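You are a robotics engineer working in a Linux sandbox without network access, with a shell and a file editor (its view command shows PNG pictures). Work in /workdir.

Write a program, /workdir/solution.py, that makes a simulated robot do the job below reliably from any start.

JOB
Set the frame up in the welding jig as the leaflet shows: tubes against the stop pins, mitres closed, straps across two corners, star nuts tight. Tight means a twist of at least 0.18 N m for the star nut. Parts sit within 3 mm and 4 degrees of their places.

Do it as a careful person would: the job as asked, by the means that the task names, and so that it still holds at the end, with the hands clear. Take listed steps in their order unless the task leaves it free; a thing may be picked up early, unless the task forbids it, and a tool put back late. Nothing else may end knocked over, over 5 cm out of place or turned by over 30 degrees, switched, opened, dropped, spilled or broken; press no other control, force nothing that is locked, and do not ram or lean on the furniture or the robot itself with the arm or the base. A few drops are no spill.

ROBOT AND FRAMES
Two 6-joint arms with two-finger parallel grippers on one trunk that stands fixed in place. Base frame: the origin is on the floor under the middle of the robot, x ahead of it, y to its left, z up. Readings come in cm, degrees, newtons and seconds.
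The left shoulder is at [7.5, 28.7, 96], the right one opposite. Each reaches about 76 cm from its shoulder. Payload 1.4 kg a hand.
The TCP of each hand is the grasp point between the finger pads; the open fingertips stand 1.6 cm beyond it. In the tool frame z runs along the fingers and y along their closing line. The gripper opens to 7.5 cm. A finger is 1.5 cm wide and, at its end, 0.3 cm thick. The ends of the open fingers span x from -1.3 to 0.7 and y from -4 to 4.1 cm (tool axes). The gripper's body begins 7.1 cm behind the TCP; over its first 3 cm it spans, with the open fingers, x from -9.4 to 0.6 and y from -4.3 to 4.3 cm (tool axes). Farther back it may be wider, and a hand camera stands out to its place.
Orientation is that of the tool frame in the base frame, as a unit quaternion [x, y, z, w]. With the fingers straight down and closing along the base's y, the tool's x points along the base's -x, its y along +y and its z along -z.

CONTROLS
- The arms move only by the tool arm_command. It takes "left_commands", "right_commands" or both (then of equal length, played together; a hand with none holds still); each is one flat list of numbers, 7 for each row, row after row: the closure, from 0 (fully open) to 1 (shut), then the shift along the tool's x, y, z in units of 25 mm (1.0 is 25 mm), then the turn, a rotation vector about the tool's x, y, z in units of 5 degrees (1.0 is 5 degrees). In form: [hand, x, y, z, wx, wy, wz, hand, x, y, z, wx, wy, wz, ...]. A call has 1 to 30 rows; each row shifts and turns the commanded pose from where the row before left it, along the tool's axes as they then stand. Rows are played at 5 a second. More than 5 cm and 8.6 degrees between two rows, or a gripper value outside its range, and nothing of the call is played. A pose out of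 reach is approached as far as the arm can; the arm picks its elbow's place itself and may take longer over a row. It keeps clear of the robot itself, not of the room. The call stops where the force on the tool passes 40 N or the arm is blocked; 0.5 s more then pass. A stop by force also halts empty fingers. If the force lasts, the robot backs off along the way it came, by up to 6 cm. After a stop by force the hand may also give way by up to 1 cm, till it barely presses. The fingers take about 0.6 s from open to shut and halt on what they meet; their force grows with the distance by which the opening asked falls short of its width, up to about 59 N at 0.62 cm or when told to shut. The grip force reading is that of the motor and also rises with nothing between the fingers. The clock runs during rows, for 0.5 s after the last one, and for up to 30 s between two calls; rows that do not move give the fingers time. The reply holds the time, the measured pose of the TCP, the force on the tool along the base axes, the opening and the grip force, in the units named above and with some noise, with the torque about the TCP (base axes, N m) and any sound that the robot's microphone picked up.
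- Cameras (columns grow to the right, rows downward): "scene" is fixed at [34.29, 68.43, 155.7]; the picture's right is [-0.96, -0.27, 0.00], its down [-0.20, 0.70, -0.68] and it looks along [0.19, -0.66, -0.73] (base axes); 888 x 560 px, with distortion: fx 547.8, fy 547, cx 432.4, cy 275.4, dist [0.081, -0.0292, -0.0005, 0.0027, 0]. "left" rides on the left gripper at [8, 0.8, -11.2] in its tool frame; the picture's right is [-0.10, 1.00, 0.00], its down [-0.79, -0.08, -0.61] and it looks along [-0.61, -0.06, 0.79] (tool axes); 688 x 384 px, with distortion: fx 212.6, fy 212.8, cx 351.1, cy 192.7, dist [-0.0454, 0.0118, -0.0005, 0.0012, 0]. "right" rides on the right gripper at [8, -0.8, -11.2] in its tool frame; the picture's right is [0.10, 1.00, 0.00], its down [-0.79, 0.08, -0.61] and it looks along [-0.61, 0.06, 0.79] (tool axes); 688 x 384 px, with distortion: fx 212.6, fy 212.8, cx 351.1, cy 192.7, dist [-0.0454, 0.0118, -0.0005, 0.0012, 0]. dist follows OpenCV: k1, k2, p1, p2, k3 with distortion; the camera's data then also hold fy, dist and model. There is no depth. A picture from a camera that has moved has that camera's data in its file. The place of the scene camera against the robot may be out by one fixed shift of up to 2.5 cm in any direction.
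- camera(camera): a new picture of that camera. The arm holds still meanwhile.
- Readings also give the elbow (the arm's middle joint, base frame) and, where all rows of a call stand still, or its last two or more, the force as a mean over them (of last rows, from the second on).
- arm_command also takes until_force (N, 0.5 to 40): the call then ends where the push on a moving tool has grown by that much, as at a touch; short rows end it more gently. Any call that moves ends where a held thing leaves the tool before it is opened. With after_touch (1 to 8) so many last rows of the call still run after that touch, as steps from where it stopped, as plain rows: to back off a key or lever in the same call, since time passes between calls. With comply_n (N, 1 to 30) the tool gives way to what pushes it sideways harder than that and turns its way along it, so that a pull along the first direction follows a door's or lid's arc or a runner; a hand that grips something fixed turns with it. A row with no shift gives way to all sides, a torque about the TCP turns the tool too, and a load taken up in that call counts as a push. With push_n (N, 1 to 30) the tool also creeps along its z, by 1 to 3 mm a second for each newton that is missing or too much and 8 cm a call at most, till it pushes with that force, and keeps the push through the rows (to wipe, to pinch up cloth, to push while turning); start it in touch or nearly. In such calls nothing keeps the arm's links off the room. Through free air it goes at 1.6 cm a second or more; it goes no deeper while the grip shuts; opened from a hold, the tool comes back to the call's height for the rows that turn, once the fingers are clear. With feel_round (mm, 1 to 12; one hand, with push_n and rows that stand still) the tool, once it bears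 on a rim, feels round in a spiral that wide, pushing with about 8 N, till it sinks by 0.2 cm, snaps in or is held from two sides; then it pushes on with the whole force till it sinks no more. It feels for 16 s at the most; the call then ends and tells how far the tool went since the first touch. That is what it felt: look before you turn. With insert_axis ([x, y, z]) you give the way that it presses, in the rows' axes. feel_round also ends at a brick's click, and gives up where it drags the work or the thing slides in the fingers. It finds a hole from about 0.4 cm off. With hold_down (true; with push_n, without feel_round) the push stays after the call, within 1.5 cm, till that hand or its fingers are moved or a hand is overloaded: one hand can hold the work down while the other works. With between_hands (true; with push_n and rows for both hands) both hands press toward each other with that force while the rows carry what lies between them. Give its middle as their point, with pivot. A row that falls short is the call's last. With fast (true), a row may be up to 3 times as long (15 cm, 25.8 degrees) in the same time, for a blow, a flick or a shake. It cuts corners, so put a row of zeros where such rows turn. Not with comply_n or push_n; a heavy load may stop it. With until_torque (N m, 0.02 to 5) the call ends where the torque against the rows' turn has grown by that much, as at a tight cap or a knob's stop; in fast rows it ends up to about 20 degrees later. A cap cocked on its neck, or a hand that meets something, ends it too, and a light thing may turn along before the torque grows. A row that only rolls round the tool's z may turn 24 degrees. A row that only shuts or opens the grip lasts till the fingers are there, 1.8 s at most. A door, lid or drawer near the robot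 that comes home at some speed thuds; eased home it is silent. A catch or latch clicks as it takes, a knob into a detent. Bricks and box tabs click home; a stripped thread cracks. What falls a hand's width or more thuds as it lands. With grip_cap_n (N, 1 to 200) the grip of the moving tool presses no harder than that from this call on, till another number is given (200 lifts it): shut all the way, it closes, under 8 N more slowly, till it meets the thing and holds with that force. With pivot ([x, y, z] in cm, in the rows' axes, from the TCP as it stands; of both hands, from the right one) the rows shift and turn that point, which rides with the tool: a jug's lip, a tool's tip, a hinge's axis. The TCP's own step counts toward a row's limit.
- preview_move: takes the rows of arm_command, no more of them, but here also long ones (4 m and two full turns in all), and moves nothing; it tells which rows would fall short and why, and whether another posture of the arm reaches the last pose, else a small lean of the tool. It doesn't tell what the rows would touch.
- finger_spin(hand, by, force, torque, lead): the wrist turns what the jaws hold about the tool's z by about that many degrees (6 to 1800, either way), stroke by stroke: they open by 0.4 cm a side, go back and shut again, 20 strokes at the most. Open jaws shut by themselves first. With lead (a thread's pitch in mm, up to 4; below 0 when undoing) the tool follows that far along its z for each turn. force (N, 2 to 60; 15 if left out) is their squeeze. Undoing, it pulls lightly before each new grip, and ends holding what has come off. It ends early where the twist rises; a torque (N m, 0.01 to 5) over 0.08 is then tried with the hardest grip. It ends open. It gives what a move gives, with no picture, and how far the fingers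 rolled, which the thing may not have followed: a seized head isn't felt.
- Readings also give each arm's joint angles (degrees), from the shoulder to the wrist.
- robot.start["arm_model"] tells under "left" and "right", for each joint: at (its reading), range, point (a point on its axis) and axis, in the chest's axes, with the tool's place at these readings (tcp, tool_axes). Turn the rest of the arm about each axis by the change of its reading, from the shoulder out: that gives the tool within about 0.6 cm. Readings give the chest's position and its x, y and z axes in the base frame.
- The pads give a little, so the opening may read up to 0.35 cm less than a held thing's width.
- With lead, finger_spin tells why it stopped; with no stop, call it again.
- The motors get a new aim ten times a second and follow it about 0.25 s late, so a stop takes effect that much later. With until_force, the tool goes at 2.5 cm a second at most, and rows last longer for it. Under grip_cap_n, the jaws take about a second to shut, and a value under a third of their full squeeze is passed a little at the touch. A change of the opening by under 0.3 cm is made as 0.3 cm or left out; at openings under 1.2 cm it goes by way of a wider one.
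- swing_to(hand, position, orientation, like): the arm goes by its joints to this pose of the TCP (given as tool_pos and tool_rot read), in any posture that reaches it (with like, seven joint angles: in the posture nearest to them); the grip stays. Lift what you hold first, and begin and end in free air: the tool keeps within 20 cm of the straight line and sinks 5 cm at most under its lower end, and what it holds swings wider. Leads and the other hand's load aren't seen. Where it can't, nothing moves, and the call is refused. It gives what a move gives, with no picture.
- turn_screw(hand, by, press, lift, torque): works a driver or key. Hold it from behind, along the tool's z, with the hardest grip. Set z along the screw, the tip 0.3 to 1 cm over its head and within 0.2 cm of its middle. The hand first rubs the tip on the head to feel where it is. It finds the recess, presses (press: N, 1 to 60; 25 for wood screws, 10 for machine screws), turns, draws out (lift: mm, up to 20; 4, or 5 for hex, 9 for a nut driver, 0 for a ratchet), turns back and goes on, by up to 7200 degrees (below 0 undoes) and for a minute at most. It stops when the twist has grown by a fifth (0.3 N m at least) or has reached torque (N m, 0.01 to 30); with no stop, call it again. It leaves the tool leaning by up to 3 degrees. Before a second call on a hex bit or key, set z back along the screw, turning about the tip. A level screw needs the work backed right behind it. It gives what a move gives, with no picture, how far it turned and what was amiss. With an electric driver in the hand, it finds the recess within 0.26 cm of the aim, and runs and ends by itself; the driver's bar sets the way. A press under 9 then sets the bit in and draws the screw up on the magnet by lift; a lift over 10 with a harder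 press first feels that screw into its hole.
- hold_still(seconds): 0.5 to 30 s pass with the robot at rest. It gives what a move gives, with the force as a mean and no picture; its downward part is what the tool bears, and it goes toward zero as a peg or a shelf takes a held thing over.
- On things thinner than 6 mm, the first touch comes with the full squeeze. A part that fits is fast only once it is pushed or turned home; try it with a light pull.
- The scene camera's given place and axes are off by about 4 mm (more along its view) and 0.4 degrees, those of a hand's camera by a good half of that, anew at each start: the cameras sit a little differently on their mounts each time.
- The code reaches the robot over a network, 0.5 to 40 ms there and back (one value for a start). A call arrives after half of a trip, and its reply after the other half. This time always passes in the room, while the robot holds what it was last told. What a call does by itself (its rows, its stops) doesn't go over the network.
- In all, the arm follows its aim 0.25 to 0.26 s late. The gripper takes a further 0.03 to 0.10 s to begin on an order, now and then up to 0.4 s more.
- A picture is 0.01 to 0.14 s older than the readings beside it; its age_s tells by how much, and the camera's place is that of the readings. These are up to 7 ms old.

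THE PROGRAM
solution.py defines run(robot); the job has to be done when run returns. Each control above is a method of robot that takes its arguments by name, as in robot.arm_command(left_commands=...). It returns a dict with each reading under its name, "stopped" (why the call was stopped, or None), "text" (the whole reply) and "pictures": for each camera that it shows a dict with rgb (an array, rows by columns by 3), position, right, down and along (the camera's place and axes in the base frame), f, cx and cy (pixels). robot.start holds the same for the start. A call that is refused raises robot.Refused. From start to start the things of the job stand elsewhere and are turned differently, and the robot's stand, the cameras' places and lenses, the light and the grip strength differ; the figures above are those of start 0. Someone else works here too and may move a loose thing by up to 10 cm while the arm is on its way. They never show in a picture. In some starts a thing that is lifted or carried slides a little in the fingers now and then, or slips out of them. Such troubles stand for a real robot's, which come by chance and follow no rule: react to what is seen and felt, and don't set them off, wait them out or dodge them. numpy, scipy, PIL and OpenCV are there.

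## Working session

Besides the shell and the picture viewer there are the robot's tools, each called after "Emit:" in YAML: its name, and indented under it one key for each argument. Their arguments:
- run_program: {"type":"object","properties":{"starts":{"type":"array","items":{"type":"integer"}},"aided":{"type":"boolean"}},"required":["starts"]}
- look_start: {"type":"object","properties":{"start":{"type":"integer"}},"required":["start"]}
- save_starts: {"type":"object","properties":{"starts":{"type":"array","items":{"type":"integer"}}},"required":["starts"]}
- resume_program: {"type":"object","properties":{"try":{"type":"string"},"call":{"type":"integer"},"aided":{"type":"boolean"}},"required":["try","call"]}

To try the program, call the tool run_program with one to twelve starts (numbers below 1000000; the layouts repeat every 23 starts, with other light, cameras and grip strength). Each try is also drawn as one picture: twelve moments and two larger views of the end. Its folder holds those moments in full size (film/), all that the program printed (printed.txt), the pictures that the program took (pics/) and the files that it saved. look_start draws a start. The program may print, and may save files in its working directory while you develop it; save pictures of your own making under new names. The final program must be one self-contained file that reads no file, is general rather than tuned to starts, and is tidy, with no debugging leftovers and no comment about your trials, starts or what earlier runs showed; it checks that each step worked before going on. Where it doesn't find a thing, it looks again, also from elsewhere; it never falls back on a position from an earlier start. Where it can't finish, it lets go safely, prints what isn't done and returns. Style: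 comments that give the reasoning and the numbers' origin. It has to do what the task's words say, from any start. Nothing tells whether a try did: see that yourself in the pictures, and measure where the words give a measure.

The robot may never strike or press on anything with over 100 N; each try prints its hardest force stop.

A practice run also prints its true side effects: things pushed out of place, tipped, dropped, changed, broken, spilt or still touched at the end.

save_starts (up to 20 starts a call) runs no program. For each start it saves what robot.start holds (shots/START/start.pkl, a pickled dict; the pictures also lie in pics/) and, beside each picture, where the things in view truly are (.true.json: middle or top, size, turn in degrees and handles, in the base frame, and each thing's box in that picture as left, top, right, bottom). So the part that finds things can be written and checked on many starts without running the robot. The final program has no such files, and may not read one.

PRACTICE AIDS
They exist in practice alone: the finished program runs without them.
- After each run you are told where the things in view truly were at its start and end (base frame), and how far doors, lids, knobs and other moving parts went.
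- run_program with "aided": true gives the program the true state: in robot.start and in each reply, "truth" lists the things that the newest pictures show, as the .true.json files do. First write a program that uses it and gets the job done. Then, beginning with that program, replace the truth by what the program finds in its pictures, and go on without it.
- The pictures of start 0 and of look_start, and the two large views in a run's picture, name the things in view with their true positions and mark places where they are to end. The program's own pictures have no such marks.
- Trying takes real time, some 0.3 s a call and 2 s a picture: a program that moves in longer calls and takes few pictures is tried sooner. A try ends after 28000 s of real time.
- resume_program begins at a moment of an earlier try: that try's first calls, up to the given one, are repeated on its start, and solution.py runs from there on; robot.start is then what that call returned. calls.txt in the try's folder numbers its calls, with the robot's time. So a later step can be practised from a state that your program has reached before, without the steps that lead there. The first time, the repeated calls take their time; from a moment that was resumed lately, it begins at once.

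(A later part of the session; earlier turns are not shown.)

```bash
cd /workdir; cat src/30_arm.py src/40_plan.py
```

```text
# ---------------------------------------------------------------- the arms

# Link lengths and the elbow's built-in bend, from robot.start["arm_model"].  Joints here
# are: swivel, shoulder, elbow, wrist pitch, wrist yaw and roll, signed alike for both arms.
SHOULDER_OUT, UPPER_ARM, FOREARM, WRIST_LINK, ELBOW_BEND = 2.0, 26.4, 25.22, 7.4, 13.77
WRIST = np.array([-4.4, 0.0, -16.63])       # where yaw and roll axes cross, in the tool's frame
JOINT_LOW = np.array([-140, -85, ELBOW_BEND, -88, -88, -118])
JOINT_HIGH = np.array([140, 118, 175, 88, 88, 118])
ROW_UNITS = np.array([2.5, 2.5, 2.5, 5, 5, 5])
# A moving joint trails its aim by its friction over its stiffness (measured, degrees): so much
# when unburdened, and so much more under its full burden.
TRAIL, TRAIL_BURDENED = np.array([0.31, 0.47, 0.57, 0.33, 0.43, 0.44]), np.array([0, 0.35, 0, 0.25, 0, 0])
YIELD = np.array([0.72, 0.72, 0.72, 5.7, 5.7, 5.7]) / 100       # degrees that a joint gives to 1 N cm (measured)

# What the readings miss, as mean and spread of each unknown: the mount's shift and tilt,
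# the joints' zero points, their sag under gravity, the gears' play, the camera's seat, and
# a remainder in each joint that lasts only while the posture does.
MOUNT, ZERO, SAG, PLAY, SEAT, REST = (slice(0, 6), slice(6, 12), slice(12, 16), slice(16, 22),
                                      slice(22, 28), slice(28, 34))
ERROR_MEAN = np.r_[np.zeros(12), 0.3, 0.2, 0.6, -0.4, 0.18, 0.05, 0.03, 0.02, 0.06, 0.05, np.zeros(12)]
ERROR_SPREAD = np.r_[3, 3, 1.5, 1, 1, 4, 0.3, 1, 1, 3, 3, 3, 0.3, 0.4, 0.4, 0.3, 0.05, [0.03] * 5,
                     [0.25] * 3, [0.25] * 3, 0.06, 0.06, 0.08, 0.1, 0.1, 0.1]


def forward(q):
    """The tool's pose from the arm's mount, for any array of joint readings."""
    swivel, shoulder, elbow, pitch, yaw, roll = np.moveaxis(q, -1, 0)
    slants = np.stack([shoulder, shoulder + elbow - ELBOW_BEND, shoulder + elbow + pitch], -1) * DEG
    links = np.array([[UPPER_ARM], [FOREARM], [WRIST_LINK]])
    plane = turn(2, swivel)
    R = plane @ turn(1, shoulder + elbow + pitch) @ turn(0, yaw) @ turn(2, roll)
    return pose(R, plane[..., 0] * (SHOULDER_OUT + np.sin(slants) @ links) + UP * (np.cos(slants) @ links) - R @ WRIST)


def backward(T):
    """The joints (elbow up) for any array of tool poses from the mount; NaN out of reach."""
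    R = T[..., :3, :3]
    wrist = T[..., :3, 3] + R @ WRIST
    swivel = np.degrees(np.arctan2(wrist[..., 1], wrist[..., 0]))
    M = turn(2, -swivel) @ R
    slope = np.arctan2(M[..., 0, 2], M[..., 2, 2]) % (2 * np.pi)
    out = norm(wrist[..., :2]) - SHOULDER_OUT - WRIST_LINK * np.sin(slope)
    high = wrist[..., 2] - WRIST_LINK * np.cos(slope)
    cosine = (out ** 2 + high ** 2 - UPPER_ARM ** 2 - FOREARM ** 2) / (2 * UPPER_ARM * FOREARM)
    bend = np.arccos(np.where(abs(cosine) <= 1, cosine, np.nan))
    shoulder = np.arctan2(out, high) - np.arctan2(FOREARM * np.sin(bend), UPPER_ARM + FOREARM * cosine)
    elbow = bend + ELBOW_BEND * DEG
    return np.stack([swivel * DEG, shoulder, elbow, slope - shoulder - elbow,
                     -np.arcsin(np.clip(M[..., 1, 2], -1, 1)), np.arctan2(M[..., 1, 0], M[..., 1, 1])], -1) / DEG


def burden(q):
    """The share of the arm's own weight that bears on each joint."""
    upper, fore, hand = np.sin(np.radians([q[..., 1], q[..., 1] + q[..., 2] - ELBOW_BEND, q[..., 1:4].sum(-1)]))
    none = np.zeros_like(upper)
    return np.stack([none, upper + 0.6 * fore + 0.1 * hand, fore + 0.2 * hand, hand, np.sin(q[..., 4] * DEG), none], -1)


def joint_room(q):
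    """Degrees to the nearest joint's end; each cm of reach left in the elbow counts as 3 degrees."""
    reach = (UPPER_ARM + FOREARM) * (1 - np.cos((q[..., 2] - ELBOW_BEND) / 2 * DEG))
    return np.nan_to_num(np.minimum(np.minimum(q - JOINT_LOW, JOINT_HIGH - q).min(-1), 3 * reach), nan=-99)


class Arm:
    """One arm with its hand and camera, and a Kalman filter of what its readings miss."""

    def __init__(self, robot, side):
        self.robot, self.side = robot, side
        self.sign = 1 if side == "left" else -1
        model = robot.start["arm_model"][side]
        self.mount = pose(p=(*model["point"][0][:2], robot.start["chest position"][2]))
        self.opening = self.asked = FULL_OPENING
        self.note(robot.start)
        axes = Rotation.from_matrix(np.array(model["tool_axes"]).T).as_matrix()
        self.camera = inverse(pose(axes, robot.start[side + "_tool_pos"])) @ View(robot.start["pictures"][side]).T
        self.base = self.mount                   # the mount in the jig's frame, once that is found
        self.errors, self.spread = ERROR_MEAN.copy(), np.diag(ERROR_SPREAD ** 2)
        self.slack = np.zeros(6)                 # on which flank of its gear each joint lies, -1 to 1
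        self.q_seen = self.q
        self.aim = None                          # the commanded pose, where it is known
        self.load = None                         # the held part, with its pose in the tool's frame
        self.wood = None                         # the bench's hues in this camera
        self.find_seat(View(robot.start["pictures"][side]))
        self.field = View(robot.start["pictures"][side])         # what the camera sees past the open hand
        self.field.paint(self.field.free, hand_solids(FULL_OPENING), self.lens(), 6)
        self.field.free = ndimage.minimum_filter(self.field.free, 15, mode="constant")

    # ---- readings and the model

    def note(self, reply):
        """Takes in a reply.  The joints read to 0.1 degree only; the tool's place refines them."""
        j = reply[self.side + "_joint angles"]
        q = np.array([-self.sign * j[0], j[1], j[3], j[4], -self.sign * (j[5] - 90), -self.sign * j[6]])
        place = np.array(reply[self.side + "_tool_pos"]) - self.mount[:3, 3]
        miss, J = slopes(lambda s: forward(q + s)[:3, 3] - place, 6)
        self.q = q - np.linalg.solve(J.T @ J + 0.1 * np.eye(6), J.T @ miss)
        self.opening, self.reply = reply[self.side + "_opening"], reply
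        return reply

    def bent(self, q, errors):
        """What the joints truly are beyond their readings q."""
        return errors[ZERO] + errors[REST] + burden(q) * np.r_[0, errors[SAG], 0] - errors[PLAY] * self.slack

    def droop(self, q):
        """How far the joints give under the load's weight."""
        if self.load is None:
            return np.zeros(6)
        _, rise = slopes(lambda s: apply(forward(q + s), self.load.place)[2], 6)
        return -YIELD * self.load.kind.weight * rise / DEG

    def tool(self, q=None, errors=None):
        """The tool's true pose at the readings q, or now."""
        q, errors = self.q if q is None else q, self.errors if errors is None else errors
        return nudged(self.base, errors[MOUNT]) @ forward(q + self.bent(q, errors))

    def lens(self, errors=None):
        """The camera's true pose in the tool's frame."""
        return nudged(self.camera, (self.errors if errors is None else errors)[SEAT])

    def joints(self, T):
        """The readings at which the tool truly is at T (any array of poses)."""
        true = backward(inverse(nudged(self.base, self.errors[MOUNT])) @ T)
        return true - self.bent(true - self.errors[ZERO], self.errors)

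    def play(self, T):
        """How many degrees of joint travel are left at any array of tool poses; below 0 out of reach."""
        # The slab that carries the arms ends 10 cm ahead of their mounts; the other arm waits 60 cm aside.
        ahead = apply(inverse(self.base) @ T, [WRIST, self.camera[:3, 3], (0, 0, 0)])
        clear = (ahead[..., 0] > (17, 14, 18)).all(-1) & (self.sign * ahead[..., 2, 1] > -50)
        return np.where(clear, joint_room(self.joints(T)), -99)

    def holding(self, goal, shift):
        """The tool's pose that has the load so far from the goal."""
        return shifted(goal @ inverse(self.load.T), shift)

    def over(self, goal):
        """How high the load is over the goal."""
        return (self.tool() @ self.load.T - goal)[2, 3]

    def picture(self):
        view = View(self.robot.camera(camera=self.side)["pictures"][self.side])
        view.T = self.tool() @ self.lens()
        view.paint(view.free, hand_solids(self.opening), self.lens(), 2)
        return view

    def find_seat(self, view):
        """Measures how the camera sits on the hand, by the outline of the wide open fingers."""
        points, outward, along = finger_outline(FULL_OPENING)
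        view.free[:] = 1
        prior, seat = inverse(self.spread[SEAT, SEAT]), self.errors[SEAT].copy()
        for reach in (7, 4, 3, 2, 2):
            found, normal, rise = find_edges(view, view.grey, points, outward, along, reach, nudged(self.camera, seat))
            misses, J = slopes(lambda s: ((view.project(points, nudged(self.camera, seat + s)) - found)
                                          * normal).sum(1), 6)
            step, info, _ = robust_step(misses, J, np.clip(rise / 3 - 0.5, 0, 1), prior,
                                        seat - self.errors[SEAT], reach / 2.5)
            seat += step
        self.errors[SEAT], self.spread[SEAT, SEAT] = seat, inverse(prior + info)

    def learn(self, view, holes):
        """Corrects the view's pose and the arm's model by the holes; says whether any were seen."""
        keep = np.ones(len(self.errors))
        keep[REST] = np.exp(-norm(self.q - self.q_seen) / 15 - 0.3)
        self.q_seen = self.q
        self.errors = ERROR_MEAN + keep * (self.errors - ERROR_MEAN)
        self.spread = self.spread * np.outer(keep, keep) + np.diag((1 - keep ** 2) * ERROR_SPREAD ** 2)
        view.T = expected = self.tool() @ self.lens()
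        _, H = slopes(lambda s: gap(expected, self.tool(errors=self.errors + s) @ self.lens(self.errors + s)),
                      len(self.errors))
        doubt = H @ self.spread @ H.T
        info = sight_plate(view, holes, doubt)
        if info is not None:
            gain = self.spread @ H.T @ inverse(doubt)
            self.errors = self.errors + gain @ gap(expected, view.T)
            self.spread = self.spread - gain @ (doubt - inverse(inverse(doubt) + info)) @ gain.T
        view.tool, view.doubt = view.T @ inverse(self.lens()), H @ self.spread @ H.T
        return info is not None

    def anchor(self, view):
        """Finds the plate anywhere in a view and takes its frame from then on; says whether it did."""
        T = search_plate(view)
        if T is None:
            return False
        # The mount stands upright, so only the place and the heading are taken over.
        seen = view.T @ inverse(T)
        self.base = inverse(flat(seen[0, 3], seen[1, 3], TABLE_HEIGHT, heading(seen[:3, 0]))) @ self.mount
        return self.learn(view, HOLES)

    # ---- moving

    def swing(self, q):
        """Goes to the readings q through free air, which also fixes the commanded pose anew."""
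        T = self.mount @ forward(q)
        s = -self.sign
        like = [s * q[0], q[1], 0, q[2], q[3], 90 + s * q[4], s * q[5]]
        before = self.q
        try:
            reply = self.note(self.robot.swing_to(
                hand=self.side, position=T[:3, 3].tolist(), like=[float(a) for a in like],
                orientation=Rotation.from_matrix(T[:3, :3]).as_quat().tolist()))
        except self.robot.Refused as refusal:
            raise Trouble(f"the {self.side} arm may not swing there: {refusal}")
        self.slack = np.clip(self.slack + (self.q - before) / 0.2, -1, 1)
        self.aim = None if reply["stopped"] else forward(q)

    def send(self, aims, openings=None, **options):
        """Plays joint aims as rows, five a second."""
        if self.aim is None:
            self.aim = forward(self.q)
        openings = np.broadcast_to(self.asked if openings is None else openings, len(aims))
        rows = []
        for q, opening in zip(aims, openings):
            pieces = 2
            while pieces > 1:       # a row may shift by 5 cm and turn by 8.6 degrees at most
                step = gap(pose(), inverse(self.aim) @ forward(q))
                pieces = int(max(norm(step[:3]) / 4.9, norm(step[3:]) / 8.5)) + 1
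                # Rows count to two decimals; rounding here keeps the commanded pose known exactly.
                row = np.round(step / pieces / ROW_UNITS, 2)
                self.aim = self.aim @ nudged(pose(), row * ROW_UNITS)
                rows.append([round(1 - opening / FULL_OPENING, 2), *row])
        self.asked = openings[-1]
        for first in range(0, len(rows), 30):
            try:
                reply = self.note(self.robot.arm_command(
                    **{self.side + "_commands": np.ravel(rows[first:first + 30]).tolist()}, **options))
            except self.robot.Refused as refusal:
                self.aim = None
                raise Trouble(f"the {self.side} arm refused a move: {refusal}")
            if reply["stopped"]:
                self.aim = None
                raise Stopped(f"the {self.side} arm was {reply['stopped']}")

    def follow(self, path, openings=None, free=True, **options):
        """Leads the joints along a path of readings, aiming ahead of each by what it trails."""
        path = np.array(path)
        if joint_room(path).min() < 0.2:
            raise Trouble(f"the {self.side} arm cannot reach there")
        before, passed, lead, aims = self.q, self.q, np.zeros(6), []
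        for q in path:
            moves = abs(q - passed) > 0.04
            lead = np.where(moves, np.sign(q - passed), lead)
            self.slack = np.clip(self.slack + (q - before) / 0.2, -1, 1)
            passed, before = np.where(moves, q, passed), q
            aims.append(q - self.droop(q) + lead * (TRAIL + TRAIL_BURDENED * abs(burden(q))))
        # A row to arrive, then the aim goes back to where friction holds the joints both ways.
        aims += [aims[-1], path[-1] - self.droop(path[-1])]
        self.send(np.clip(aims, JOINT_LOW + 0.3, JOINT_HIGH - 0.3), openings, **options)
        if free:        # in free air, half of a miss is chance and half a drift of the commanded pose
            self.aim = forward(backward(self.aim) - 0.5 * (path[-1] - self.q))

    def sweep(self, *stations, opening=None, speed=15.0):
        """Moves the joints evenly from station to station, easing in and out; opens on the way."""
        stations = np.array([self.q, *stations])
        fine = np.linspace(0, len(stations) - 1, 20 * len(stations))
        path = np.stack([np.interp(fine, np.arange(len(stations)), joint) for joint in stations.T], -1)
        poses = forward(path)
        steps = np.array([gap(A, B) for A, B in zip(poses, poses[1:])])
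        # Rows per step; a turn of 1.8 degrees counts like 1 cm, as in the rows' own limits.
        size = np.max([norm(steps[:, :3]), norm(steps[:, 3:]) / 1.8, abs(np.diff(path[:, :3], axis=0)).max(1) / 1.5], 0)
        rows = np.r_[0, np.cumsum(size * 5 / speed + 1e-6)]
        # Two rows at rest follow, since a picture is a little older than the readings beside it.
        at = np.r_[eased(int(rows[-1]) + 2), 1, 1] * rows[-1]
        self.follow(np.stack([np.interp(at, rows, joint) for joint in path.T], -1), opening)

    def glide(self, T, speed=8.0, free=True):
        """Moves the tool straight to T at about speed cm/s."""
        start = self.tool()
        step = gap(start, T)
        count = int(max(norm(step[:3]), norm(step[3:]) / 2.5) * 5 / speed) + 1
        self.follow(self.joints(np.array([nudged(start, s * step) for s in eased(count)])), free=free)

    def settle(self, T, within, point=(0, 0, 0), tries=8):
        """Corrects till a point of the tool is that near to where T has it; height counts a third.

        Each correction ends about 1.2 mm off at random, so the measure is eased with every try.
        """
        for done in range(tries):
            if norm((apply(T, point) - apply(self.tool(), point)) * (1, 1, 0.33)) < within * (1 + done / 8):
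                return
            self.glide(T)

    def grip(self, opening):
        """Opens or shuts the fingers to this width while the arm stands; returns the width read."""
        self.send([self.q if self.aim is None else backward(self.aim)], opening)
        return self.opening
# ---------------------------------------------------------------- planning

class Relief:
    """The heights of all that stands on the bench, to tell how much room a point has.

    A hand that clears these heights also comes and goes freely from straight above.
    """
    STEP, REACH = 0.2, np.array([50, 90])
    MARGINS = np.array([0, 0.2, 0.4, 0.6, 1.0, 1.4, 2.2])

    def __init__(self, parts, backdrop):
        height = backdrop.copy()
        solids = [apply(part.T, prism.corners) for part in parts for prism in part.kind.prisms]
        for corners in sorted(solids, key=lambda corners: corners[:, 2].max()):
            outline = cv2.convexHull(self.cells(corners)[:, ::-1].copy())
            cv2.fillConvexPoly(height, outline, float(corners[:, 2].max()))
        sizes = 2 * np.rint(self.MARGINS / self.STEP).astype(int) + 1
        self.heights = np.stack([cv2.dilate(height, cv2.getStructuringElement(cv2.MORPH_ELLIPSE, (size, size)))
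                                 for size in sizes], -1)

    @classmethod
    def cells(cls, points):
        return np.rint(np.clip(points[..., :2] + cls.REACH, 0, 2 * cls.REACH) / cls.STEP).astype(np.int32)

    def under(self, points):
        """The heights at the points, and the greatest ones within each margin of them."""
        cells = self.cells(points)
        return self.heights[cells[..., 0], cells[..., 1]]

    def room(self, points):
        """How far sideways the worst of the points is from anything higher; below 0 if inside it."""
        return np.r_[-0.2, self.MARGINS][(points[..., 2, None] > self.under(points)).all(-2).sum(-1)]

    def bears(self, points, level):
        """Whether the ground is at this level under all the points, with nothing higher within 1 cm."""
        return (abs(self.under(points)[..., [0, 4]] - level) < 0.01).all((-1, -2))


PAD = np.array([-0.1, 0, 0.9])      # the point between the pads that goes to a thing's middle
HOVER = 3.5                         # lifts a pin out of its hole and a strap off its stud

# The fingers close across the thing's y, at (x, 0, z).  They may pitch about that line (above 0
# with the camera low), tilt sideways, and stay so much shallower than they could go.
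Grip = namedtuple("Grip", "width pitch tilt x z shallow cost", defaults=(0,) * 6)


class Grips:
    """The ways to hold a kind of thing; the fingertips stay spare cm over its underside.

    A flat thing rolls in a tilted grip till it is square to the pads, and is then held shallowly.
    """

    def __init__(self, kind, spare, ways, period=None):
        rolls = (0, 180) if kind.period == 360 else (0,)
        self.width, pitch, self.tilt, x, z, shallow, self.cost, roll = np.array([
            (*way, roll) for way in ways for roll in rolls]).T
        self.middle, self.rolls = np.c_[x, 0 * x, z], (self.tilt != 0) & (kind is not PIN)
        self.spare, self.alike = spare, pose(turn(2, np.arange(0, 360, period or kind.period)))

        def poses(tilt):
            R = turn(0, tilt) @ turn(1, 180 - pitch)
            return pose(turn(2, roll)) @ pose(R, self.middle - R @ PAD)

        self.taking, self.holding = (poses(self.tilt), shallow), (poses(self.tilt * ~self.rolls), shallow + 0.5 * self.rolls)

    def tools(self, part, taking=True):
        """The tool's poses for every grip and like turn of a part, and how far the ground raised each."""
        poses, shallow = self.taking if taking else self.holding
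        T = part.T @ self.alike @ poses[:, None]
        floor = apply(part.T, part.kind.prisms[0].corners)[:, 2].min() + self.spare
        tips = apply(T, box((FINGER[0, 1], FINGER_FRONT), 0, FINGERTIP))[..., 2].min(-1)
        raised = np.maximum(floor - tips + abs(T[..., 2, 1]) * (self.width[:, None] / 2 + 0.6), 0)
        return shifted(T, (raised + shallow[:, None])[..., None] * UP), raised


def tilted(width, places):
    """Grips that only serve to fetch a far thing nearer."""
    return [Grip(width, pitch, tilt, x, cost=(tilt / 25) ** 2) for pitch in PITCHES
            for tilt in (-33, -26, -18, -9, 9, 18, 26, 33) for x in places]


PITCHES = range(-30, 60, 10)
GRIPS = {
    # A lying pin can also be fetched by its two ends.
    PIN: Grips(PIN, 0.3, [Grip(2.48, pitch) for pitch in range(-135, 136, 5)]
               + [Grip(2.48, pitch, shallow=0.6, cost=0.5) for pitch in range(-60, 61, 5)]
               + [Grip(4.4, tilt=tilt, z=-1, cost=0.4) for tilt in (-90, 90)]),
    # Held 4 cm off its middle, a long tube shows the camera one of its ends.
    LONG: Grips(LONG, 0.35, [Grip(2, pitch, x=x, cost=abs(x + 4) / 15) for pitch in PITCHES
                             for x in (2, -1, -2.5, -4, -6)] + tilted(2, (4, 0, -4, -7))),
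    # The finger has to pass between two stop pins, so the short tube's grips lie close together.
    SHORT: Grips(SHORT, 0.35, [Grip(2, pitch, x=x, shallow=shallow, cost=shallow / 4 + abs(x) / 20) for pitch in PITCHES
                               for x in (-2, -1, -0.6, -0.3, 0, 0.3, 0.6, 1, 2) for shallow in (0, 0.55)]
                 + tilted(2, (-3, 0, 3))),
    STRAP: Grips(STRAP, 0.15, [Grip(2.15, pitch, x=x, cost=abs(x) / 10) for pitch in PITCHES
                               for x in (-3.5, -2.5, -1.2, 0, 1.2, 2.5, 3.5)]
                 + [grip for grip in tilted(2.15, (-3, 0, 3)) if abs(grip.tilt) < 20]),
    # The pads bridge the star's notches, so it is gripped like a disc.
    NUT: Grips(NUT, -0.3, [Grip(NUT_WIDTH, pitch) for pitch in range(-45, 60, 5)], period=6),
}


class Stop:
    """A pose at which a part rests on its way, with the cost of each arm's grips on it there."""

    def __init__(self, arms, part, mishaps, first=False, last=False):
        self.part, self.grips, self.room = part, GRIPS[part.kind], None
        self.tools, raised = self.grips.tools(part, first)
        lean = np.degrees(np.arccos(np.clip(-self.tools[..., 2, 2], -1, 1)))
        # Raised any farther, the fingertips would not get past the middle of a pin or the edge of a tube.
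        possible = raised < (0.45 if not first else 0.8 if part.kind is PIN else 1.1)
        possible &= (lean < 66) & ~(self.grips.rolls & last)[:, None]
        self.cost = np.full((len(arms),) + lean.shape, np.inf)
        T = self.tools[possible]
        for cost, arm in zip(self.cost, arms):
            play = np.minimum(arm.play(T), arm.play(shifted(T, HOVER * UP)) + 1)
            cost[possible] = np.where(play > 2, 0.6 * ramp(-play, -9, -2) ** 2, np.inf)
        self.cost += 0.3 * (lean / 45) ** 2 + self.grips.cost[:, None] / 2 + 3 * np.maximum(raised - 0.3, 0)
        for arm, T in mishaps:          # what has failed here is shunned, and so is all within 25 degrees of it
            if norm(T[:3, 3] - part.place) < 8:
                alike = (self.tools[..., :3, :3] * T[:3, :3]).sum((-1, -2)) > 1 + 2 * np.cos(25 * DEG)
                self.cost[arms.index(arm)] += 0.7 * alike

    def measure(self, relief):
        """Adds the cost of tight room, for fingers that stand 3 mm off the part."""
        self.room = np.full(self.cost.shape[1:], -0.2)
        for width in np.unique(self.grips.width):
            chosen = np.isfinite(self.cost).any(0) & (self.grips.width == width)[:, None]
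            self.room[chosen] = relief.room(apply(self.tools[chosen], hand_points(width + 0.6)))
        self.cost += np.interp(self.room, (-0.2, 0, 0.2, 0.4, 0.6, 1.0), (1e6, 1.5, 0.7, 0.35, 0.15, 0))

    def opening(self, grip, like):
        """How wide the fingers open here: from 3 mm to 8 mm off the part, as the room allows."""
        return self.grips.width[grip] + np.clip(0.3 + self.room[grip, like], 0.6, 1.6)


def cheapest_legs(stops, goals):
    """The cheapest way from the first stop to one of the next few: (cost, [(from, arm, grip, to)]).

    Every leg costs 1 besides its grip's cost at both ends; four legs are the most.
    """
    cost = np.array([stop.cost.min(-1).ravel() for stop in stops])
    ahead = np.full(len(stops), np.inf)
    ahead[1:1 + goals] = 0
    grip, then = np.zeros(len(stops), int), np.zeros(len(stops), int)
    for _ in range(4):
        putting = cost + ahead[:, None]
        putting[0] = np.inf
        taking = 1 + cost + putting.min(0)
        better = taking.min(1) < ahead
        ahead[better], grip[better] = taking.min(1)[better], taking.argmin(1)[better]
        then[better] = putting.argmin(0)[grip[better]]
    legs, at = [], 0
    while 0 < ahead[at] < 1e5:
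        legs.append((stops[at], *divmod(grip[at], stops[0].cost.shape[1]), stops[then[at]]))
        at = then[at]
    return ahead[0], legs


def plan_legs(arms, part, goals, rests, relief, mishaps):
    """The legs that bring a part to one of the goals, by way of some of the rests if need be."""
    stops = [Stop(arms, part, mishaps, first=True)] + [Stop(arms, Part(part.kind, T), mishaps, last=True) for T in goals]
    for detours in (False, True):
        if detours:
            stops += [Stop(arms, Part(part.kind, T), mishaps) for T in rests()]
        # Room is slow to measure, so that is done only for the stops of the best way so far.
        while True:
            cost, legs = cheapest_legs(stops, len(goals))
            unmeasured = {stop for leg in legs for stop in (leg[0], leg[3]) if stop.room is None}
            if not unmeasured:
                break
            for stop in unmeasured:
                stop.measure(relief)
        if cost < 2.2:          # no detour can be cheaper than this
            break
    return cost, legs


def resting_places(kind, relief, bench):
    """Poses at which a part can be put down for a new grip: bench holds the spots to choose from."""
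    if kind is PIN:
        turns = pose(turn(2, np.arange(0, 360, 30)) @ turn(1, 90), 1.24 * UP)
        places = [flat(*hole + 1.2 * UP) for hole in HOLES if relief.room(hole[None] + 0.1 * UP) > 2]
    else:
        turns, places = pose(turn(2, np.arange(0, kind.period, 30)), -kind.bottom * UP), []
    for spot in bench:
        level = relief.under(spot)[0]
        T = shifted(turns, spot + level * UP)
        # On the plate a lying pin would roll into a hole.
        if level == 0 or (abs(level - PLATE_TOP) < 0.01 and kind is not PIN):
            places += list(T[relief.bears(apply(T, kind.points), level)])
    return places
```

```bash
cd /workdir; cat src/50_bench.py src/60_hands.py
```

```text
# ---------------------------------------------------------------- keeping track of the bench

CRUISE = 9.0        # hand and load travel this high: the studs, the tallest things, reach 7.4


class Bench:
    """Both arms, and what they have seen on the bench."""

    def __init__(self, robot):
        self.arms = [Arm(robot, side) for side in ("left", "right")]
        self.parts = []                     # the loose things that rest somewhere, as last seen
        self.likely = []                    # where else they may be, as (kind, pose, prior)
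        self.dropped = set()                # the kinds of which one may have fallen
        self.backdrop = np.zeros(grid((0, 0), Relief.REACH, 0, Relief.STEP).shape[:2], np.float32)
        self.base = pose()                  # the robot's base frame in the jig's
        self.busy = None                    # the arm that is over the bench
        self.chance = np.random.default_rng(0)

    def others(self, part=None):
        return JIG + [other for other in self.parts if other is not part]

    def forget(self, part):
        self.parts.remove(part)
        self.likely.append((part.kind, part.T, RESTING))

    def relief(self, without=None):
        """The bench as it is now.  Its outer 3 cm count as sunken, so that nothing is put there."""
        outside = abs(apply(inverse(self.base), grid((0, 0), Relief.REACH, 0, Relief.STEP))[..., :2] - BENCH.mean(0))
        sunken = (outside > np.ptp(BENCH, axis=0) / 2 - 3).any(-1) & (self.backdrop == 0)
        return Relief(self.others(without), self.backdrop - np.float32(0.05) * sunken)

    def spots(self, step, z=0.0, inset=0.0):
        """A field of points over the bench."""
        points = grid(BENCH.mean(0), np.ptp(BENCH, axis=0) / 2 - inset, TABLE_HEIGHT + z, step)
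        return apply(self.base, points.reshape(-1, 3))

    # ---- getting about

    @staticmethod
    def waiting(arm):
        """Drawn in, raised and swivelled 45 degrees away from the other arm."""
        return np.array([45.0 * arm.sign, 5, 92, 75, 0, 0])

    def park(self):
        if self.busy:
            self.travel(self.busy, self.waiting(self.busy))
            self.busy = None

    def headroom(self, arm, q):
        """How far hand and load are over the bench, or over the leaflet less 5 cm, at the readings q."""
        points = hand_points(max(arm.opening, arm.asked))[::3]
        if arm.load:
            points = np.vstack([points, apply(arm.load.T, arm.load.kind.prisms[-1].corners)])
        points = apply(arm.tool(q), points)
        cells = Relief.cells(points)
        return (points[..., 2] - np.maximum(self.backdrop[cells[..., 0], cells[..., 1]] - 5, 0)).min(-1)

    def raised(self, arm, q, extra):
        """Readings with the hand lifted to cruising height, and by extra up and back, by shoulder and elbow."""
        place = forward(q)[:3, 3]
        goal = place + extra * (UP - 0.7 * turn(2, q[0])[:, 0])
        for _ in range(4):
            goal = goal + UP * max(CRUISE - self.headroom(arm, q) - (goal - forward(q)[:3, 3])[2], 0)
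            miss, J = slopes(lambda s: forward(q + np.r_[0, s, 0, 0, 0])[:3, 3] - goal, 2)
            q = np.clip(q - np.r_[0, np.linalg.solve(J.T @ J + 1e-4 * np.eye(2), J.T @ miss), 0, 0, 0],
                        JOINT_LOW + 1, JOINT_HIGH - 1)
        return q

    def travel(self, arm, q, opening=None):
        """Lifts the hand, takes it across and lowers it to the readings q; the other arm makes way."""
        if not joint_room(q) > 0.2:
            raise Trouble(f"the {arm.side} arm cannot reach there")
        if self.busy is not arm:
            self.park()
            self.busy = arm
        for extra in (0, 2, 5, 9, 14, 20):
            start, end = self.raised(arm, arm.q, extra), self.raised(arm, q, extra)
            if self.headroom(arm, np.linspace(start, end, 30)).min() > CRUISE - 1:
                break
        arm.sweep(start, end, q, opening=opening)

    # ---- looking

    def look(self, arm):
        """A picture, with its pose and the arm's model corrected by the holes that it shows."""
        view = arm.picture()
        things = self.others()[1:] + ([Part(arm.load.kind, arm.tool() @ arm.load.T)] if arm.load else [])
        rims = (HOLES[:, None] + HOLE_RADIUS * circle(6)).reshape(-1, 3)
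        arm.learn(view, HOLES[in_sight(view, rims, things).reshape(-1, 6).mean(1) > 0.8])
        if arm.wood is None:
            arm.wood = wood_hue(view)
        view.tints = tint_maps(view, arm.wood)
        return view

    def look_at(self, arm, points, had, enough):
        """Takes the picture that adds most to the detail in which the points have been seen.

        had holds that detail and is brought up to date; beyond enough nothing counts as a gain.
        """
        count = 2500
        yaw, lean, roll, distance = self.chance.uniform((-40, 0, -110, 8), (40, 50, 110, 32), (count, 4)).T
        aims = points[self.chance.integers(len(points), size=count)] + self.chance.normal(0, 3, (count, 3)) * (1, 1, 0)
        outward = heading((aims - arm.base[:3, 3]).T)
        R = pointing(outward + roll, lean, outward + yaw)
        T = pose(R, aims - R[..., 2] * distance[:, None])
        T = T[(arm.play(T) > 4) & (T[:, 2, 3] < 32)]
        T = T[self.headroom(arm, arm.joints(T)) > CRUISE]
        if not len(T):
            return None

        def shown(cameras, points):
            seen = arm.field.sample(arm.field.free, arm.field.project(apply(inverse(cameras), points), pose()))
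            return seen * detail(cameras[:, None, :3, 3], points)

        cameras = T @ arm.lens()
        gain = np.maximum(np.minimum(shown(cameras, points), enough) - had, 0).sum(1)
        gain *= 1 + np.minimum(shown(cameras, HOLES).sum(1) / 50, 1)       # holes in sight fix the pose
        self.travel(arm, arm.joints(T[gain.argmax()]), FULL_OPENING)
        view = self.look(arm)
        np.maximum(had, shown(view.T[None], points)[0], out=had)
        return view

    def find_jig(self, arm):
        """Looks along the bench till the plate is found, then at its holes from several sides."""
        for x, y in ((46, 12), (46, 27), (46, -3), (56, 12), (38, 12), (46, 42), (46, -18)):
            outward = heading((x, y) - arm.mount[:2, 3])
            R = pointing(outward, np.arange(0, 60, 3), outward)
            T = pose(R, (x, y, TABLE_HEIGHT) - R @ (0, 0, 28))
            q = arm.joints(T[(joint_room(arm.joints(T)) > 4).argmax()])
            self.park() if self.busy is not arm else None
            self.busy = arm
            arm.sweep(q)
            if arm.anchor(arm.picture()):
                return [self.look(arm)] + [self.look_at(arm, HOLES, had, 9) for had in [np.zeros(len(HOLES))] * 2]
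        raise Trouble("the jig's plate was not found")

    def find_leaflet(self, views):
        """Takes all that is broad and not wooden behind the plate for the leaflet, which leans back 20 degrees."""
        points = grid((0, 0), Relief.REACH, 0, Relief.STEP)
        pale = from_above(views, "grey", points, []) * (points[..., 0] > PLATE_HALF[0] + 5) * (abs(points[..., 1]) < 35)
        broad = ndimage.maximum_filter(ndimage.uniform_filter(pale, 27) > 0.65, 21)
        self.backdrop = np.minimum(np.maximum.accumulate(broad).cumsum(0) * Relief.STEP * 2.7, 27).astype(np.float32)

    def missing(self):
        return [kind for kind in (HOLDER, LONG, SHORT, STRAP, NUT, PIN)
                for _ in range(kind.count - sum(part.kind is kind for part in self.parts))]

    def pick_out(self, views, middle, reach):
        """Adds the missing things that the views show."""
        for kind in dict.fromkeys(self.missing()):
            while kind in self.missing():
                others = self.others()
                guesses = (pin_guesses(views, others, middle, reach) if kind is PIN else
                           flat_guesses(views, kind, others, middle, reach, kind in self.dropped))
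                part = seek(views, kind, others, guesses + [guess[1:] for guess in self.likely if guess[0] is kind])
                if part is None:
                    break
                print("   found", kind.name, part.place, part.T[:3, 2], round(part.fit, 2))  #DBG
                self.parts.append(part)

    def review(self, views):
        """Measures anew the things that the views show well, and forgets those that are gone."""
        for part in list(self.parts):
            sharp = [view for view in finest(views, part.place) if detail(view.T[:3, 3], part.place) > 5]
            seen = sharp and fit_part(sharp, part, self.others(part))
            if seen and seen.seen > len(part.kind.prisms[0].outline):
                print("   review", part.kind.name, part.place, gap(part.T, seen.T), round(seen.fit, 2), seen.seen)  #DBG
                if seen.fit > STILL_THERE:
                    part.T = seen.T
                else:
                    self.forget(part)

    def look_over(self, points, count, enough):
        """So many pictures of the points, each point by the arm whose shoulder is nearer."""
        nearer = np.argmin([norm(points - arm.base[:3, 3]) for arm in self.arms], 0)
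        views = []
        for arm in sorted(self.arms, key=lambda arm: arm is not self.busy):
            own = points[nearer == self.arms.index(arm)]
            had = np.zeros(len(own))
            views += [self.look_at(arm, own, had, enough) for _ in range(round(count * len(own) / len(points)))]
        return [view for view in views if view]

    def search(self, place):
        """Looks round a place, then farther and farther, till nothing is missing."""
        spots, views = self.spots(2, 1.5, 2), []
        for reach, count in ((13, 3), (13, 3), (26, 6), (130, 14)):
            near = spots[norm(spots[:, :2] - place[:2]) < reach]
            if len(near):
                views += self.look_over(near, count, 7)
                self.review(views)
                if reach > 13:          # what does not lie flat near by may have been knocked anywhere
                    self.dropped |= set(self.missing())
                self.pick_out(views, (near.max(0) + near.min(0))[:2] / 2, np.ptp(near, axis=0)[:2] / 2 + 12)
                if not self.missing():
                    return

    def survey(self):
        """Finds the jig with both arms, and all that lies on the bench."""
        views = []
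        for arm in self.arms:
            arm.swing(self.waiting(arm))
        for arm in self.arms:
            views += self.find_jig(arm)
            self.find_leaflet(views)
            self.base = arm.base @ inverse(arm.mount)
            points = self.spots(3, 1.5, 2)
            points = points[(arm.sign * points[:, 1] > 10) & (abs(points[:, 1]) < 52)]
            had = np.zeros(len(points))
            views += [self.look_at(arm, points, had, 5) for _ in range(5)]
        # One arm's readings give the base's heading to 4 degrees; the line between both mounts is better.
        seen = np.array([arm.base[:3, 3] + arm.errors[MOUNT][:3] for arm in self.arms])
        given = np.array([arm.mount[:3, 3] for arm in self.arms])
        R = turn(2, heading(seen[0] - seen[1]) - heading(given[0] - given[1]))
        self.base = pose(R, (*(seen.mean(0) - R @ given.mean(0))[:2], -TABLE_HEIGHT))
        self.find_leaflet(views)
        self.pick_out(views, (5, 0), (27, 58))
        if self.missing():
            self.pick_out(views + self.look_over(self.spots(3, 1.5, 2), 12, 7), (5, 0), (27, 58))


# ---------------------------------------------------------------- taking and putting

# Where to try for a hole next: the aim itself a few times, as each try lands about 1 mm
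# off at random, then rings round it.
PECKS = np.vstack([np.zeros((3, 3)), 0.12 * circle(6), np.zeros((1, 3)), 0.24 * circle(8)])
# The aim leads a sliding part by so much at most, which presses with some 2 N.
PUSH = np.array([0.7, 0.7, 0, 0, 0, 2.0])


def from_under_plate(part):
    """The plate stands on feet.  This shift takes a part on the bench 6 mm clear of its edge."""
    points = apply(part.T, part.kind.points)
    if points[:, 2].min() < PLATE_TOP - 1:
        for shift in np.linspace(0, 4, 21)[:, None, None] * circle(8):
            clear = (abs(points + shift[:, None])[..., :2] - PLATE_HALF).max(-1).min(-1)
            if clear.max() > 0.6:
                return shift[clear.argmax()]
    return np.zeros(3)


def offset(part, goal):
    """How far the worst corner of a part is from its place at the goal; a round part may be turned."""
    if part.kind in (PIN, NUT):
        return norm(apply(part.T, (0 * UP, UP)) - apply(goal, (0 * UP, UP))).max()
    corners = part.kind.prisms[0].corners
    return norm(apply(part.T, corners) - apply(goal @ GRIPS[part.kind].alike, corners)).max(-1).min()


class Hands(Bench):
    """Takes parts up and puts them down."""

    def sight(self, arm, part):
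        """Looks at a part that the hand hovers over; returns it as the hand has to go for it."""
        view = self.look(arm)
        seen = fit_part([view], part, self.others(part))
        print("   sight", part.kind.name, gap(part.T, seen.T), round(seen.apparent[2, 3] - seen.T[2, 3], 2), round(seen.share, 2), round(seen.worst, 2), seen.seen)  #DBG
        if seen.fit < STILL_THERE:
            self.forget(part)
            raise Trouble(f"the {part.kind.name} is not where it should be")
        part.T = seen.T
        return Part(part.kind, seen.apparent)

    def check_hold(self, arm):
        if abs(arm.opening - arm.load.width) > 0.45:
            raise Trouble(f"the fingers stand {arm.opening} cm apart, which does not fit a {arm.load.kind.name}")

    def inspect(self, arm):
        """Measures how the load sits in the fingers."""
        view, load = self.look(arm), arm.load
        self.check_hold(arm)
        view.doubt, axes = np.zeros((6, 6)), view.tool[:3, :3]
        # One picture tells little of depth and tilt, so these stay near how it was gripped.  Only
        # a flat thing shows well enough how it has sagged about the closing line.
        gripped = Part(load.kind, view.tool @ load.gripped)
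        prior = freedom((0.1, 0.03, load.depth_doubt), (0.4, 0.6 if load.kind in (PIN, NUT) else 2, 0.4), axes,
                        apply(view.tool, PAD) - gripped.place)
        seen = fit_part([view], gripped, [], prior, (4, 2.5, 2) if load.kind in (PIN, NUT) else (7, 4, 2.5, 2))
        print("   inspect", gap(load.gripped, inverse(view.tool) @ seen.T), round(seen.share, 2), round(seen.worst, 2), seen.seen, arm.opening)  #DBG
        load.T = inverse(view.tool) @ seen.T

    def grasp(self, arm, stop, grip):
        """Goes to a resting part and shuts the fingers on it."""
        part, grips = stop.part, stop.grips
        like = stop.cost[self.arms.index(arm), grip].argmin()
        self.travel(arm, arm.joints(shifted(stop.tools[grip, like], HOVER * UP)), stop.opening(grip, like))
        seen = self.sight(arm, part)
        T = grips.tools(seen)[0][grip, like]
        arm.settle(shifted(T, HOVER * UP), 0.2)
        arm.glide(T, 5)
        arm.settle(T, 0.15, tries=3)
        print("   at grip", gap(T, arm.tool()))  #DBG
        if arm.tool()[2, 3] - T[2, 3] > 0.5:
            raise Trouble(f"the fingers do not get down beside the {part.kind.name}")
        if abs(T[2, 1]) > 0.2:          # tilted fingers go deepest if the lower one slides on the ground
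            arm.glide(shifted(T, -0.5 * UP), 3, free=False)
        arm.grip(0)
        print("   gripped", gap(T, arm.tool()), arm.opening, arm.reply[arm.side + "_gripper_force"])  #DBG
        self.forget(part)
        held = inverse(arm.tool()) @ seen.T
        if grips.rolls[grip]:           # it rolls about the top edge that the upper finger has caught
            held = shifted(held @ pose(turn(0, np.degrees(np.arctan(held[1, 2] / held[1, 1])))), abs(T[2, 1]) * UP)
        held[1, 3] -= apply(held, grips.middle[grip] * UP)[1]
        load = arm.load = Part(part.kind, held)
        load.gripped, load.width, load.lifted = held, grips.width[grip], False
        load.depth_doubt = 0.25 if abs(T[2, 1]) > 0.1 else 0.07
        self.check_hold(arm)

    def lift(self, arm):
        T = arm.tool()
        away = from_under_plate(Part(arm.load.kind, T @ arm.load.T))
        if away.any():
            T = shifted(T, away + 0.15 * UP)
            arm.glide(T, 3)
            arm.settle(T, 0.2, tries=3)
        T = shifted(T, HOVER * UP)
        arm.glide(T, 5, free=False)
        print("   lifted", gap(T, arm.tool()))  #DBG
        if T[2, 3] - arm.tool()[2, 3] > 1.8:
            raise Trouble(f"the {arm.load.kind.name} is caught")
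        arm.load.lifted = True
        self.inspect(arm)

    def bring(self, arm, goal, aside=0):
        """Carries the load to just over a goal."""
        self.travel(arm, arm.joints(arm.holding(goal, HOVER * UP + aside)))
        self.inspect(arm)

    def enter(self, arm, goal, depth):
        """Joins a pin and its hole, or a hole and its stud, which meet depth over the goal.

        A push of 9 mm beyond the touch is only 3 N, yet its friction keeps the soft arm from
        sliding sideways.  So it lifts again and tries beside.
        """
        mouth = apply(arm.load.T, arm.load.kind.bottom * UP)
        for tried, aside in enumerate(PECKS):
            arm.settle(arm.holding(goal, (depth + 0.35) * UP + aside), 0.07, mouth)
            state(arm, goal, "above")  #DBG
            arm.glide(arm.holding(goal, (depth - 0.9) * UP + aside), 4, free=False)
            state(arm, goal, "peck")  #DBG
            if arm.over(goal) < depth - 0.4:
                # Should it stick on the way down, it drops the rest by itself when it is let go.
                arm.glide(arm.holding(goal, -0.3 * UP), 4, free=False)
                state(arm, goal, "seat")  #DBG
                arm.load.lifted = False
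                return
            arm.glide(arm.holding(goal, (depth + 0.6) * UP + aside), 4, free=False)
            if tried % 3 == 1:
                self.inspect(arm)
        raise Trouble(f"the {arm.load.kind.name} does not go in")

    def lower(self, arm, goal, aside=0):
        """Brings the load down past its neighbours till it rests."""
        arm.settle(arm.holding(goal, aside + 2.6 * UP), 0.12)
        arm.glide(arm.holding(goal, aside + 0.4 * UP), 4)
        state(arm, goal, "low")  #DBG
        for beyond in (0.3, 0.9):
            arm.glide(arm.holding(goal, aside - beyond * UP), 4, free=False)
            state(arm, goal, "seat")  #DBG
            if arm.over(goal) < 0.2:
                break
        if arm.over(goal) > 0.7:        # the lowest thing that it could have met is 1 cm high
            raise Trouble(f"the {arm.load.kind.name} does not come to rest where it should")
        arm.load.lifted = False

    def slide_home(self, arm, goal):
        """Slides the resting load onto the goal, by what the camera shows of it and of the holes.

        Friction holds it back against the soft arm, so the aim moves on while a miss remains.
        """
        ahead = np.zeros(6)
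        for looks in range(5):
            view = self.look(arm)
            held = view.tool @ arm.load.T
            resting = Part(arm.load.kind, flat(*held[:2, 3], goal[2, 3], heading(held[:3, 0])))
            seen = fit_part([view], resting, self.others(), freedom((0.15, 0.15, 0.03), (0.3, 0.3, 0.7)))
            print("   slide", gap(goal, held), gap(goal, seen.T), round(seen.fit, 2), seen.seen, ahead)  #DBG
            within = 0.1 + 0.02 * looks
            if offset(seen, goal) < within:
                return
            arm.load.T = inverse(view.tool) @ seen.T
            for _ in range(4):
                arm.glide(arm.holding(nudged(goal, ahead), 0), 3, free=False)
                held = Part(seen.kind, arm.tool() @ arm.load.T)
                if offset(held, goal) < within:
                    break
                ahead = np.clip(ahead + 0.7 * gap(held.T, goal) * (1, 1, 0, 0, 0, 1), -PUSH, PUSH)

    def let_go(self, arm, opening):
        """Takes the spring out of the arm, opens the fingers and rises."""
        arm.load = None
        arm.follow([arm.q], free=False)
        arm.grip(opening)
        self.rise(arm)

    def rise(self, arm):
        """Straight up by the hover's height, or as much of it as the joints allow."""
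        ways = shifted(np.array([arm.tool()] * 8), np.linspace(0, HOVER, 8)[:, None] * UP)
        arm.glide(ways[np.cumprod(joint_room(arm.joints(ways[1:])) > 0.5).sum()], 5)

    def release(self, arm, goal, opening):
        """Lets go of the load at its goal and measures where it lies."""
        held = arm.tool() @ arm.load.T
        part = Part(arm.load.kind, pose(goal[:3, :3], (*held[:2, 3], goal[2, 3])))
        self.let_go(arm, opening)
        self.parts.append(part)
        self.sight(arm, part)

    def lay_down(self, arm):
        """Puts a load that cannot go where it should on the nearest free spot of the bench."""
        load, relief = arm.load, self.relief()
        self.rise(arm)
        R = (arm.tool() @ load.T)[:3, :3]
        # It keeps the side down that is nearest to being so; a pin stands on its shank or lies.
        down = unit(R[2] * (1, 1, 0)) if load.kind is PIN and R[2, 2] < 0.7 else UP
        R = Rotation.align_vectors([UP], [R @ down])[0].as_matrix() @ R
        turns = pose(turn(2, np.arange(0, 360, 20)) @ R, -(load.kind.points @ R.T)[:, 2].min() * UP)
        goals = (pose(p=self.spots(3, 0, 7))[:, None] @ turns).reshape(-1, 4, 4)
        tools, opening = goals @ inverse(load.T), arm.opening + 1.2
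        good = np.flatnonzero(np.minimum(arm.play(tools), arm.play(shifted(tools, HOVER * UP))) > 5)
        for k in good[np.argsort(norm(tools[good] - arm.tool())[:, :3].sum(1))]:
            hand = apply(shifted(tools[k], 0.5 * UP), hand_points(opening))
            if relief.bears(apply(goals[k], load.kind.points), 0) and relief.room(hand) > 0.5:
                self.bring(arm, goals[k])
                self.lower(arm, goals[k])
                return self.release(arm, goals[k], opening)
        raise Trouble(f"there is no spot to put the {load.kind.name} down")

    def empty_hand(self):
        """Puts down what the working hand holds, and takes the hand out of what it was doing."""
        arm = self.busy
        if arm:
            load = arm.load
            if load and load.lifted and arm.grip(0) > 0.5:
                return self.lay_down(arm)
            if load:
                self.dropped.add(load.kind)
            self.let_go(arm, min(max(arm.opening, arm.asked, load.width if load else 0) + 0.8, FULL_OPENING))


def in_plate(T):
    """Whether a pin with this pose stands in one of the plate's holes."""
    return T[2, 2] > 0.9 and over_plate(T[:3, 3])
```

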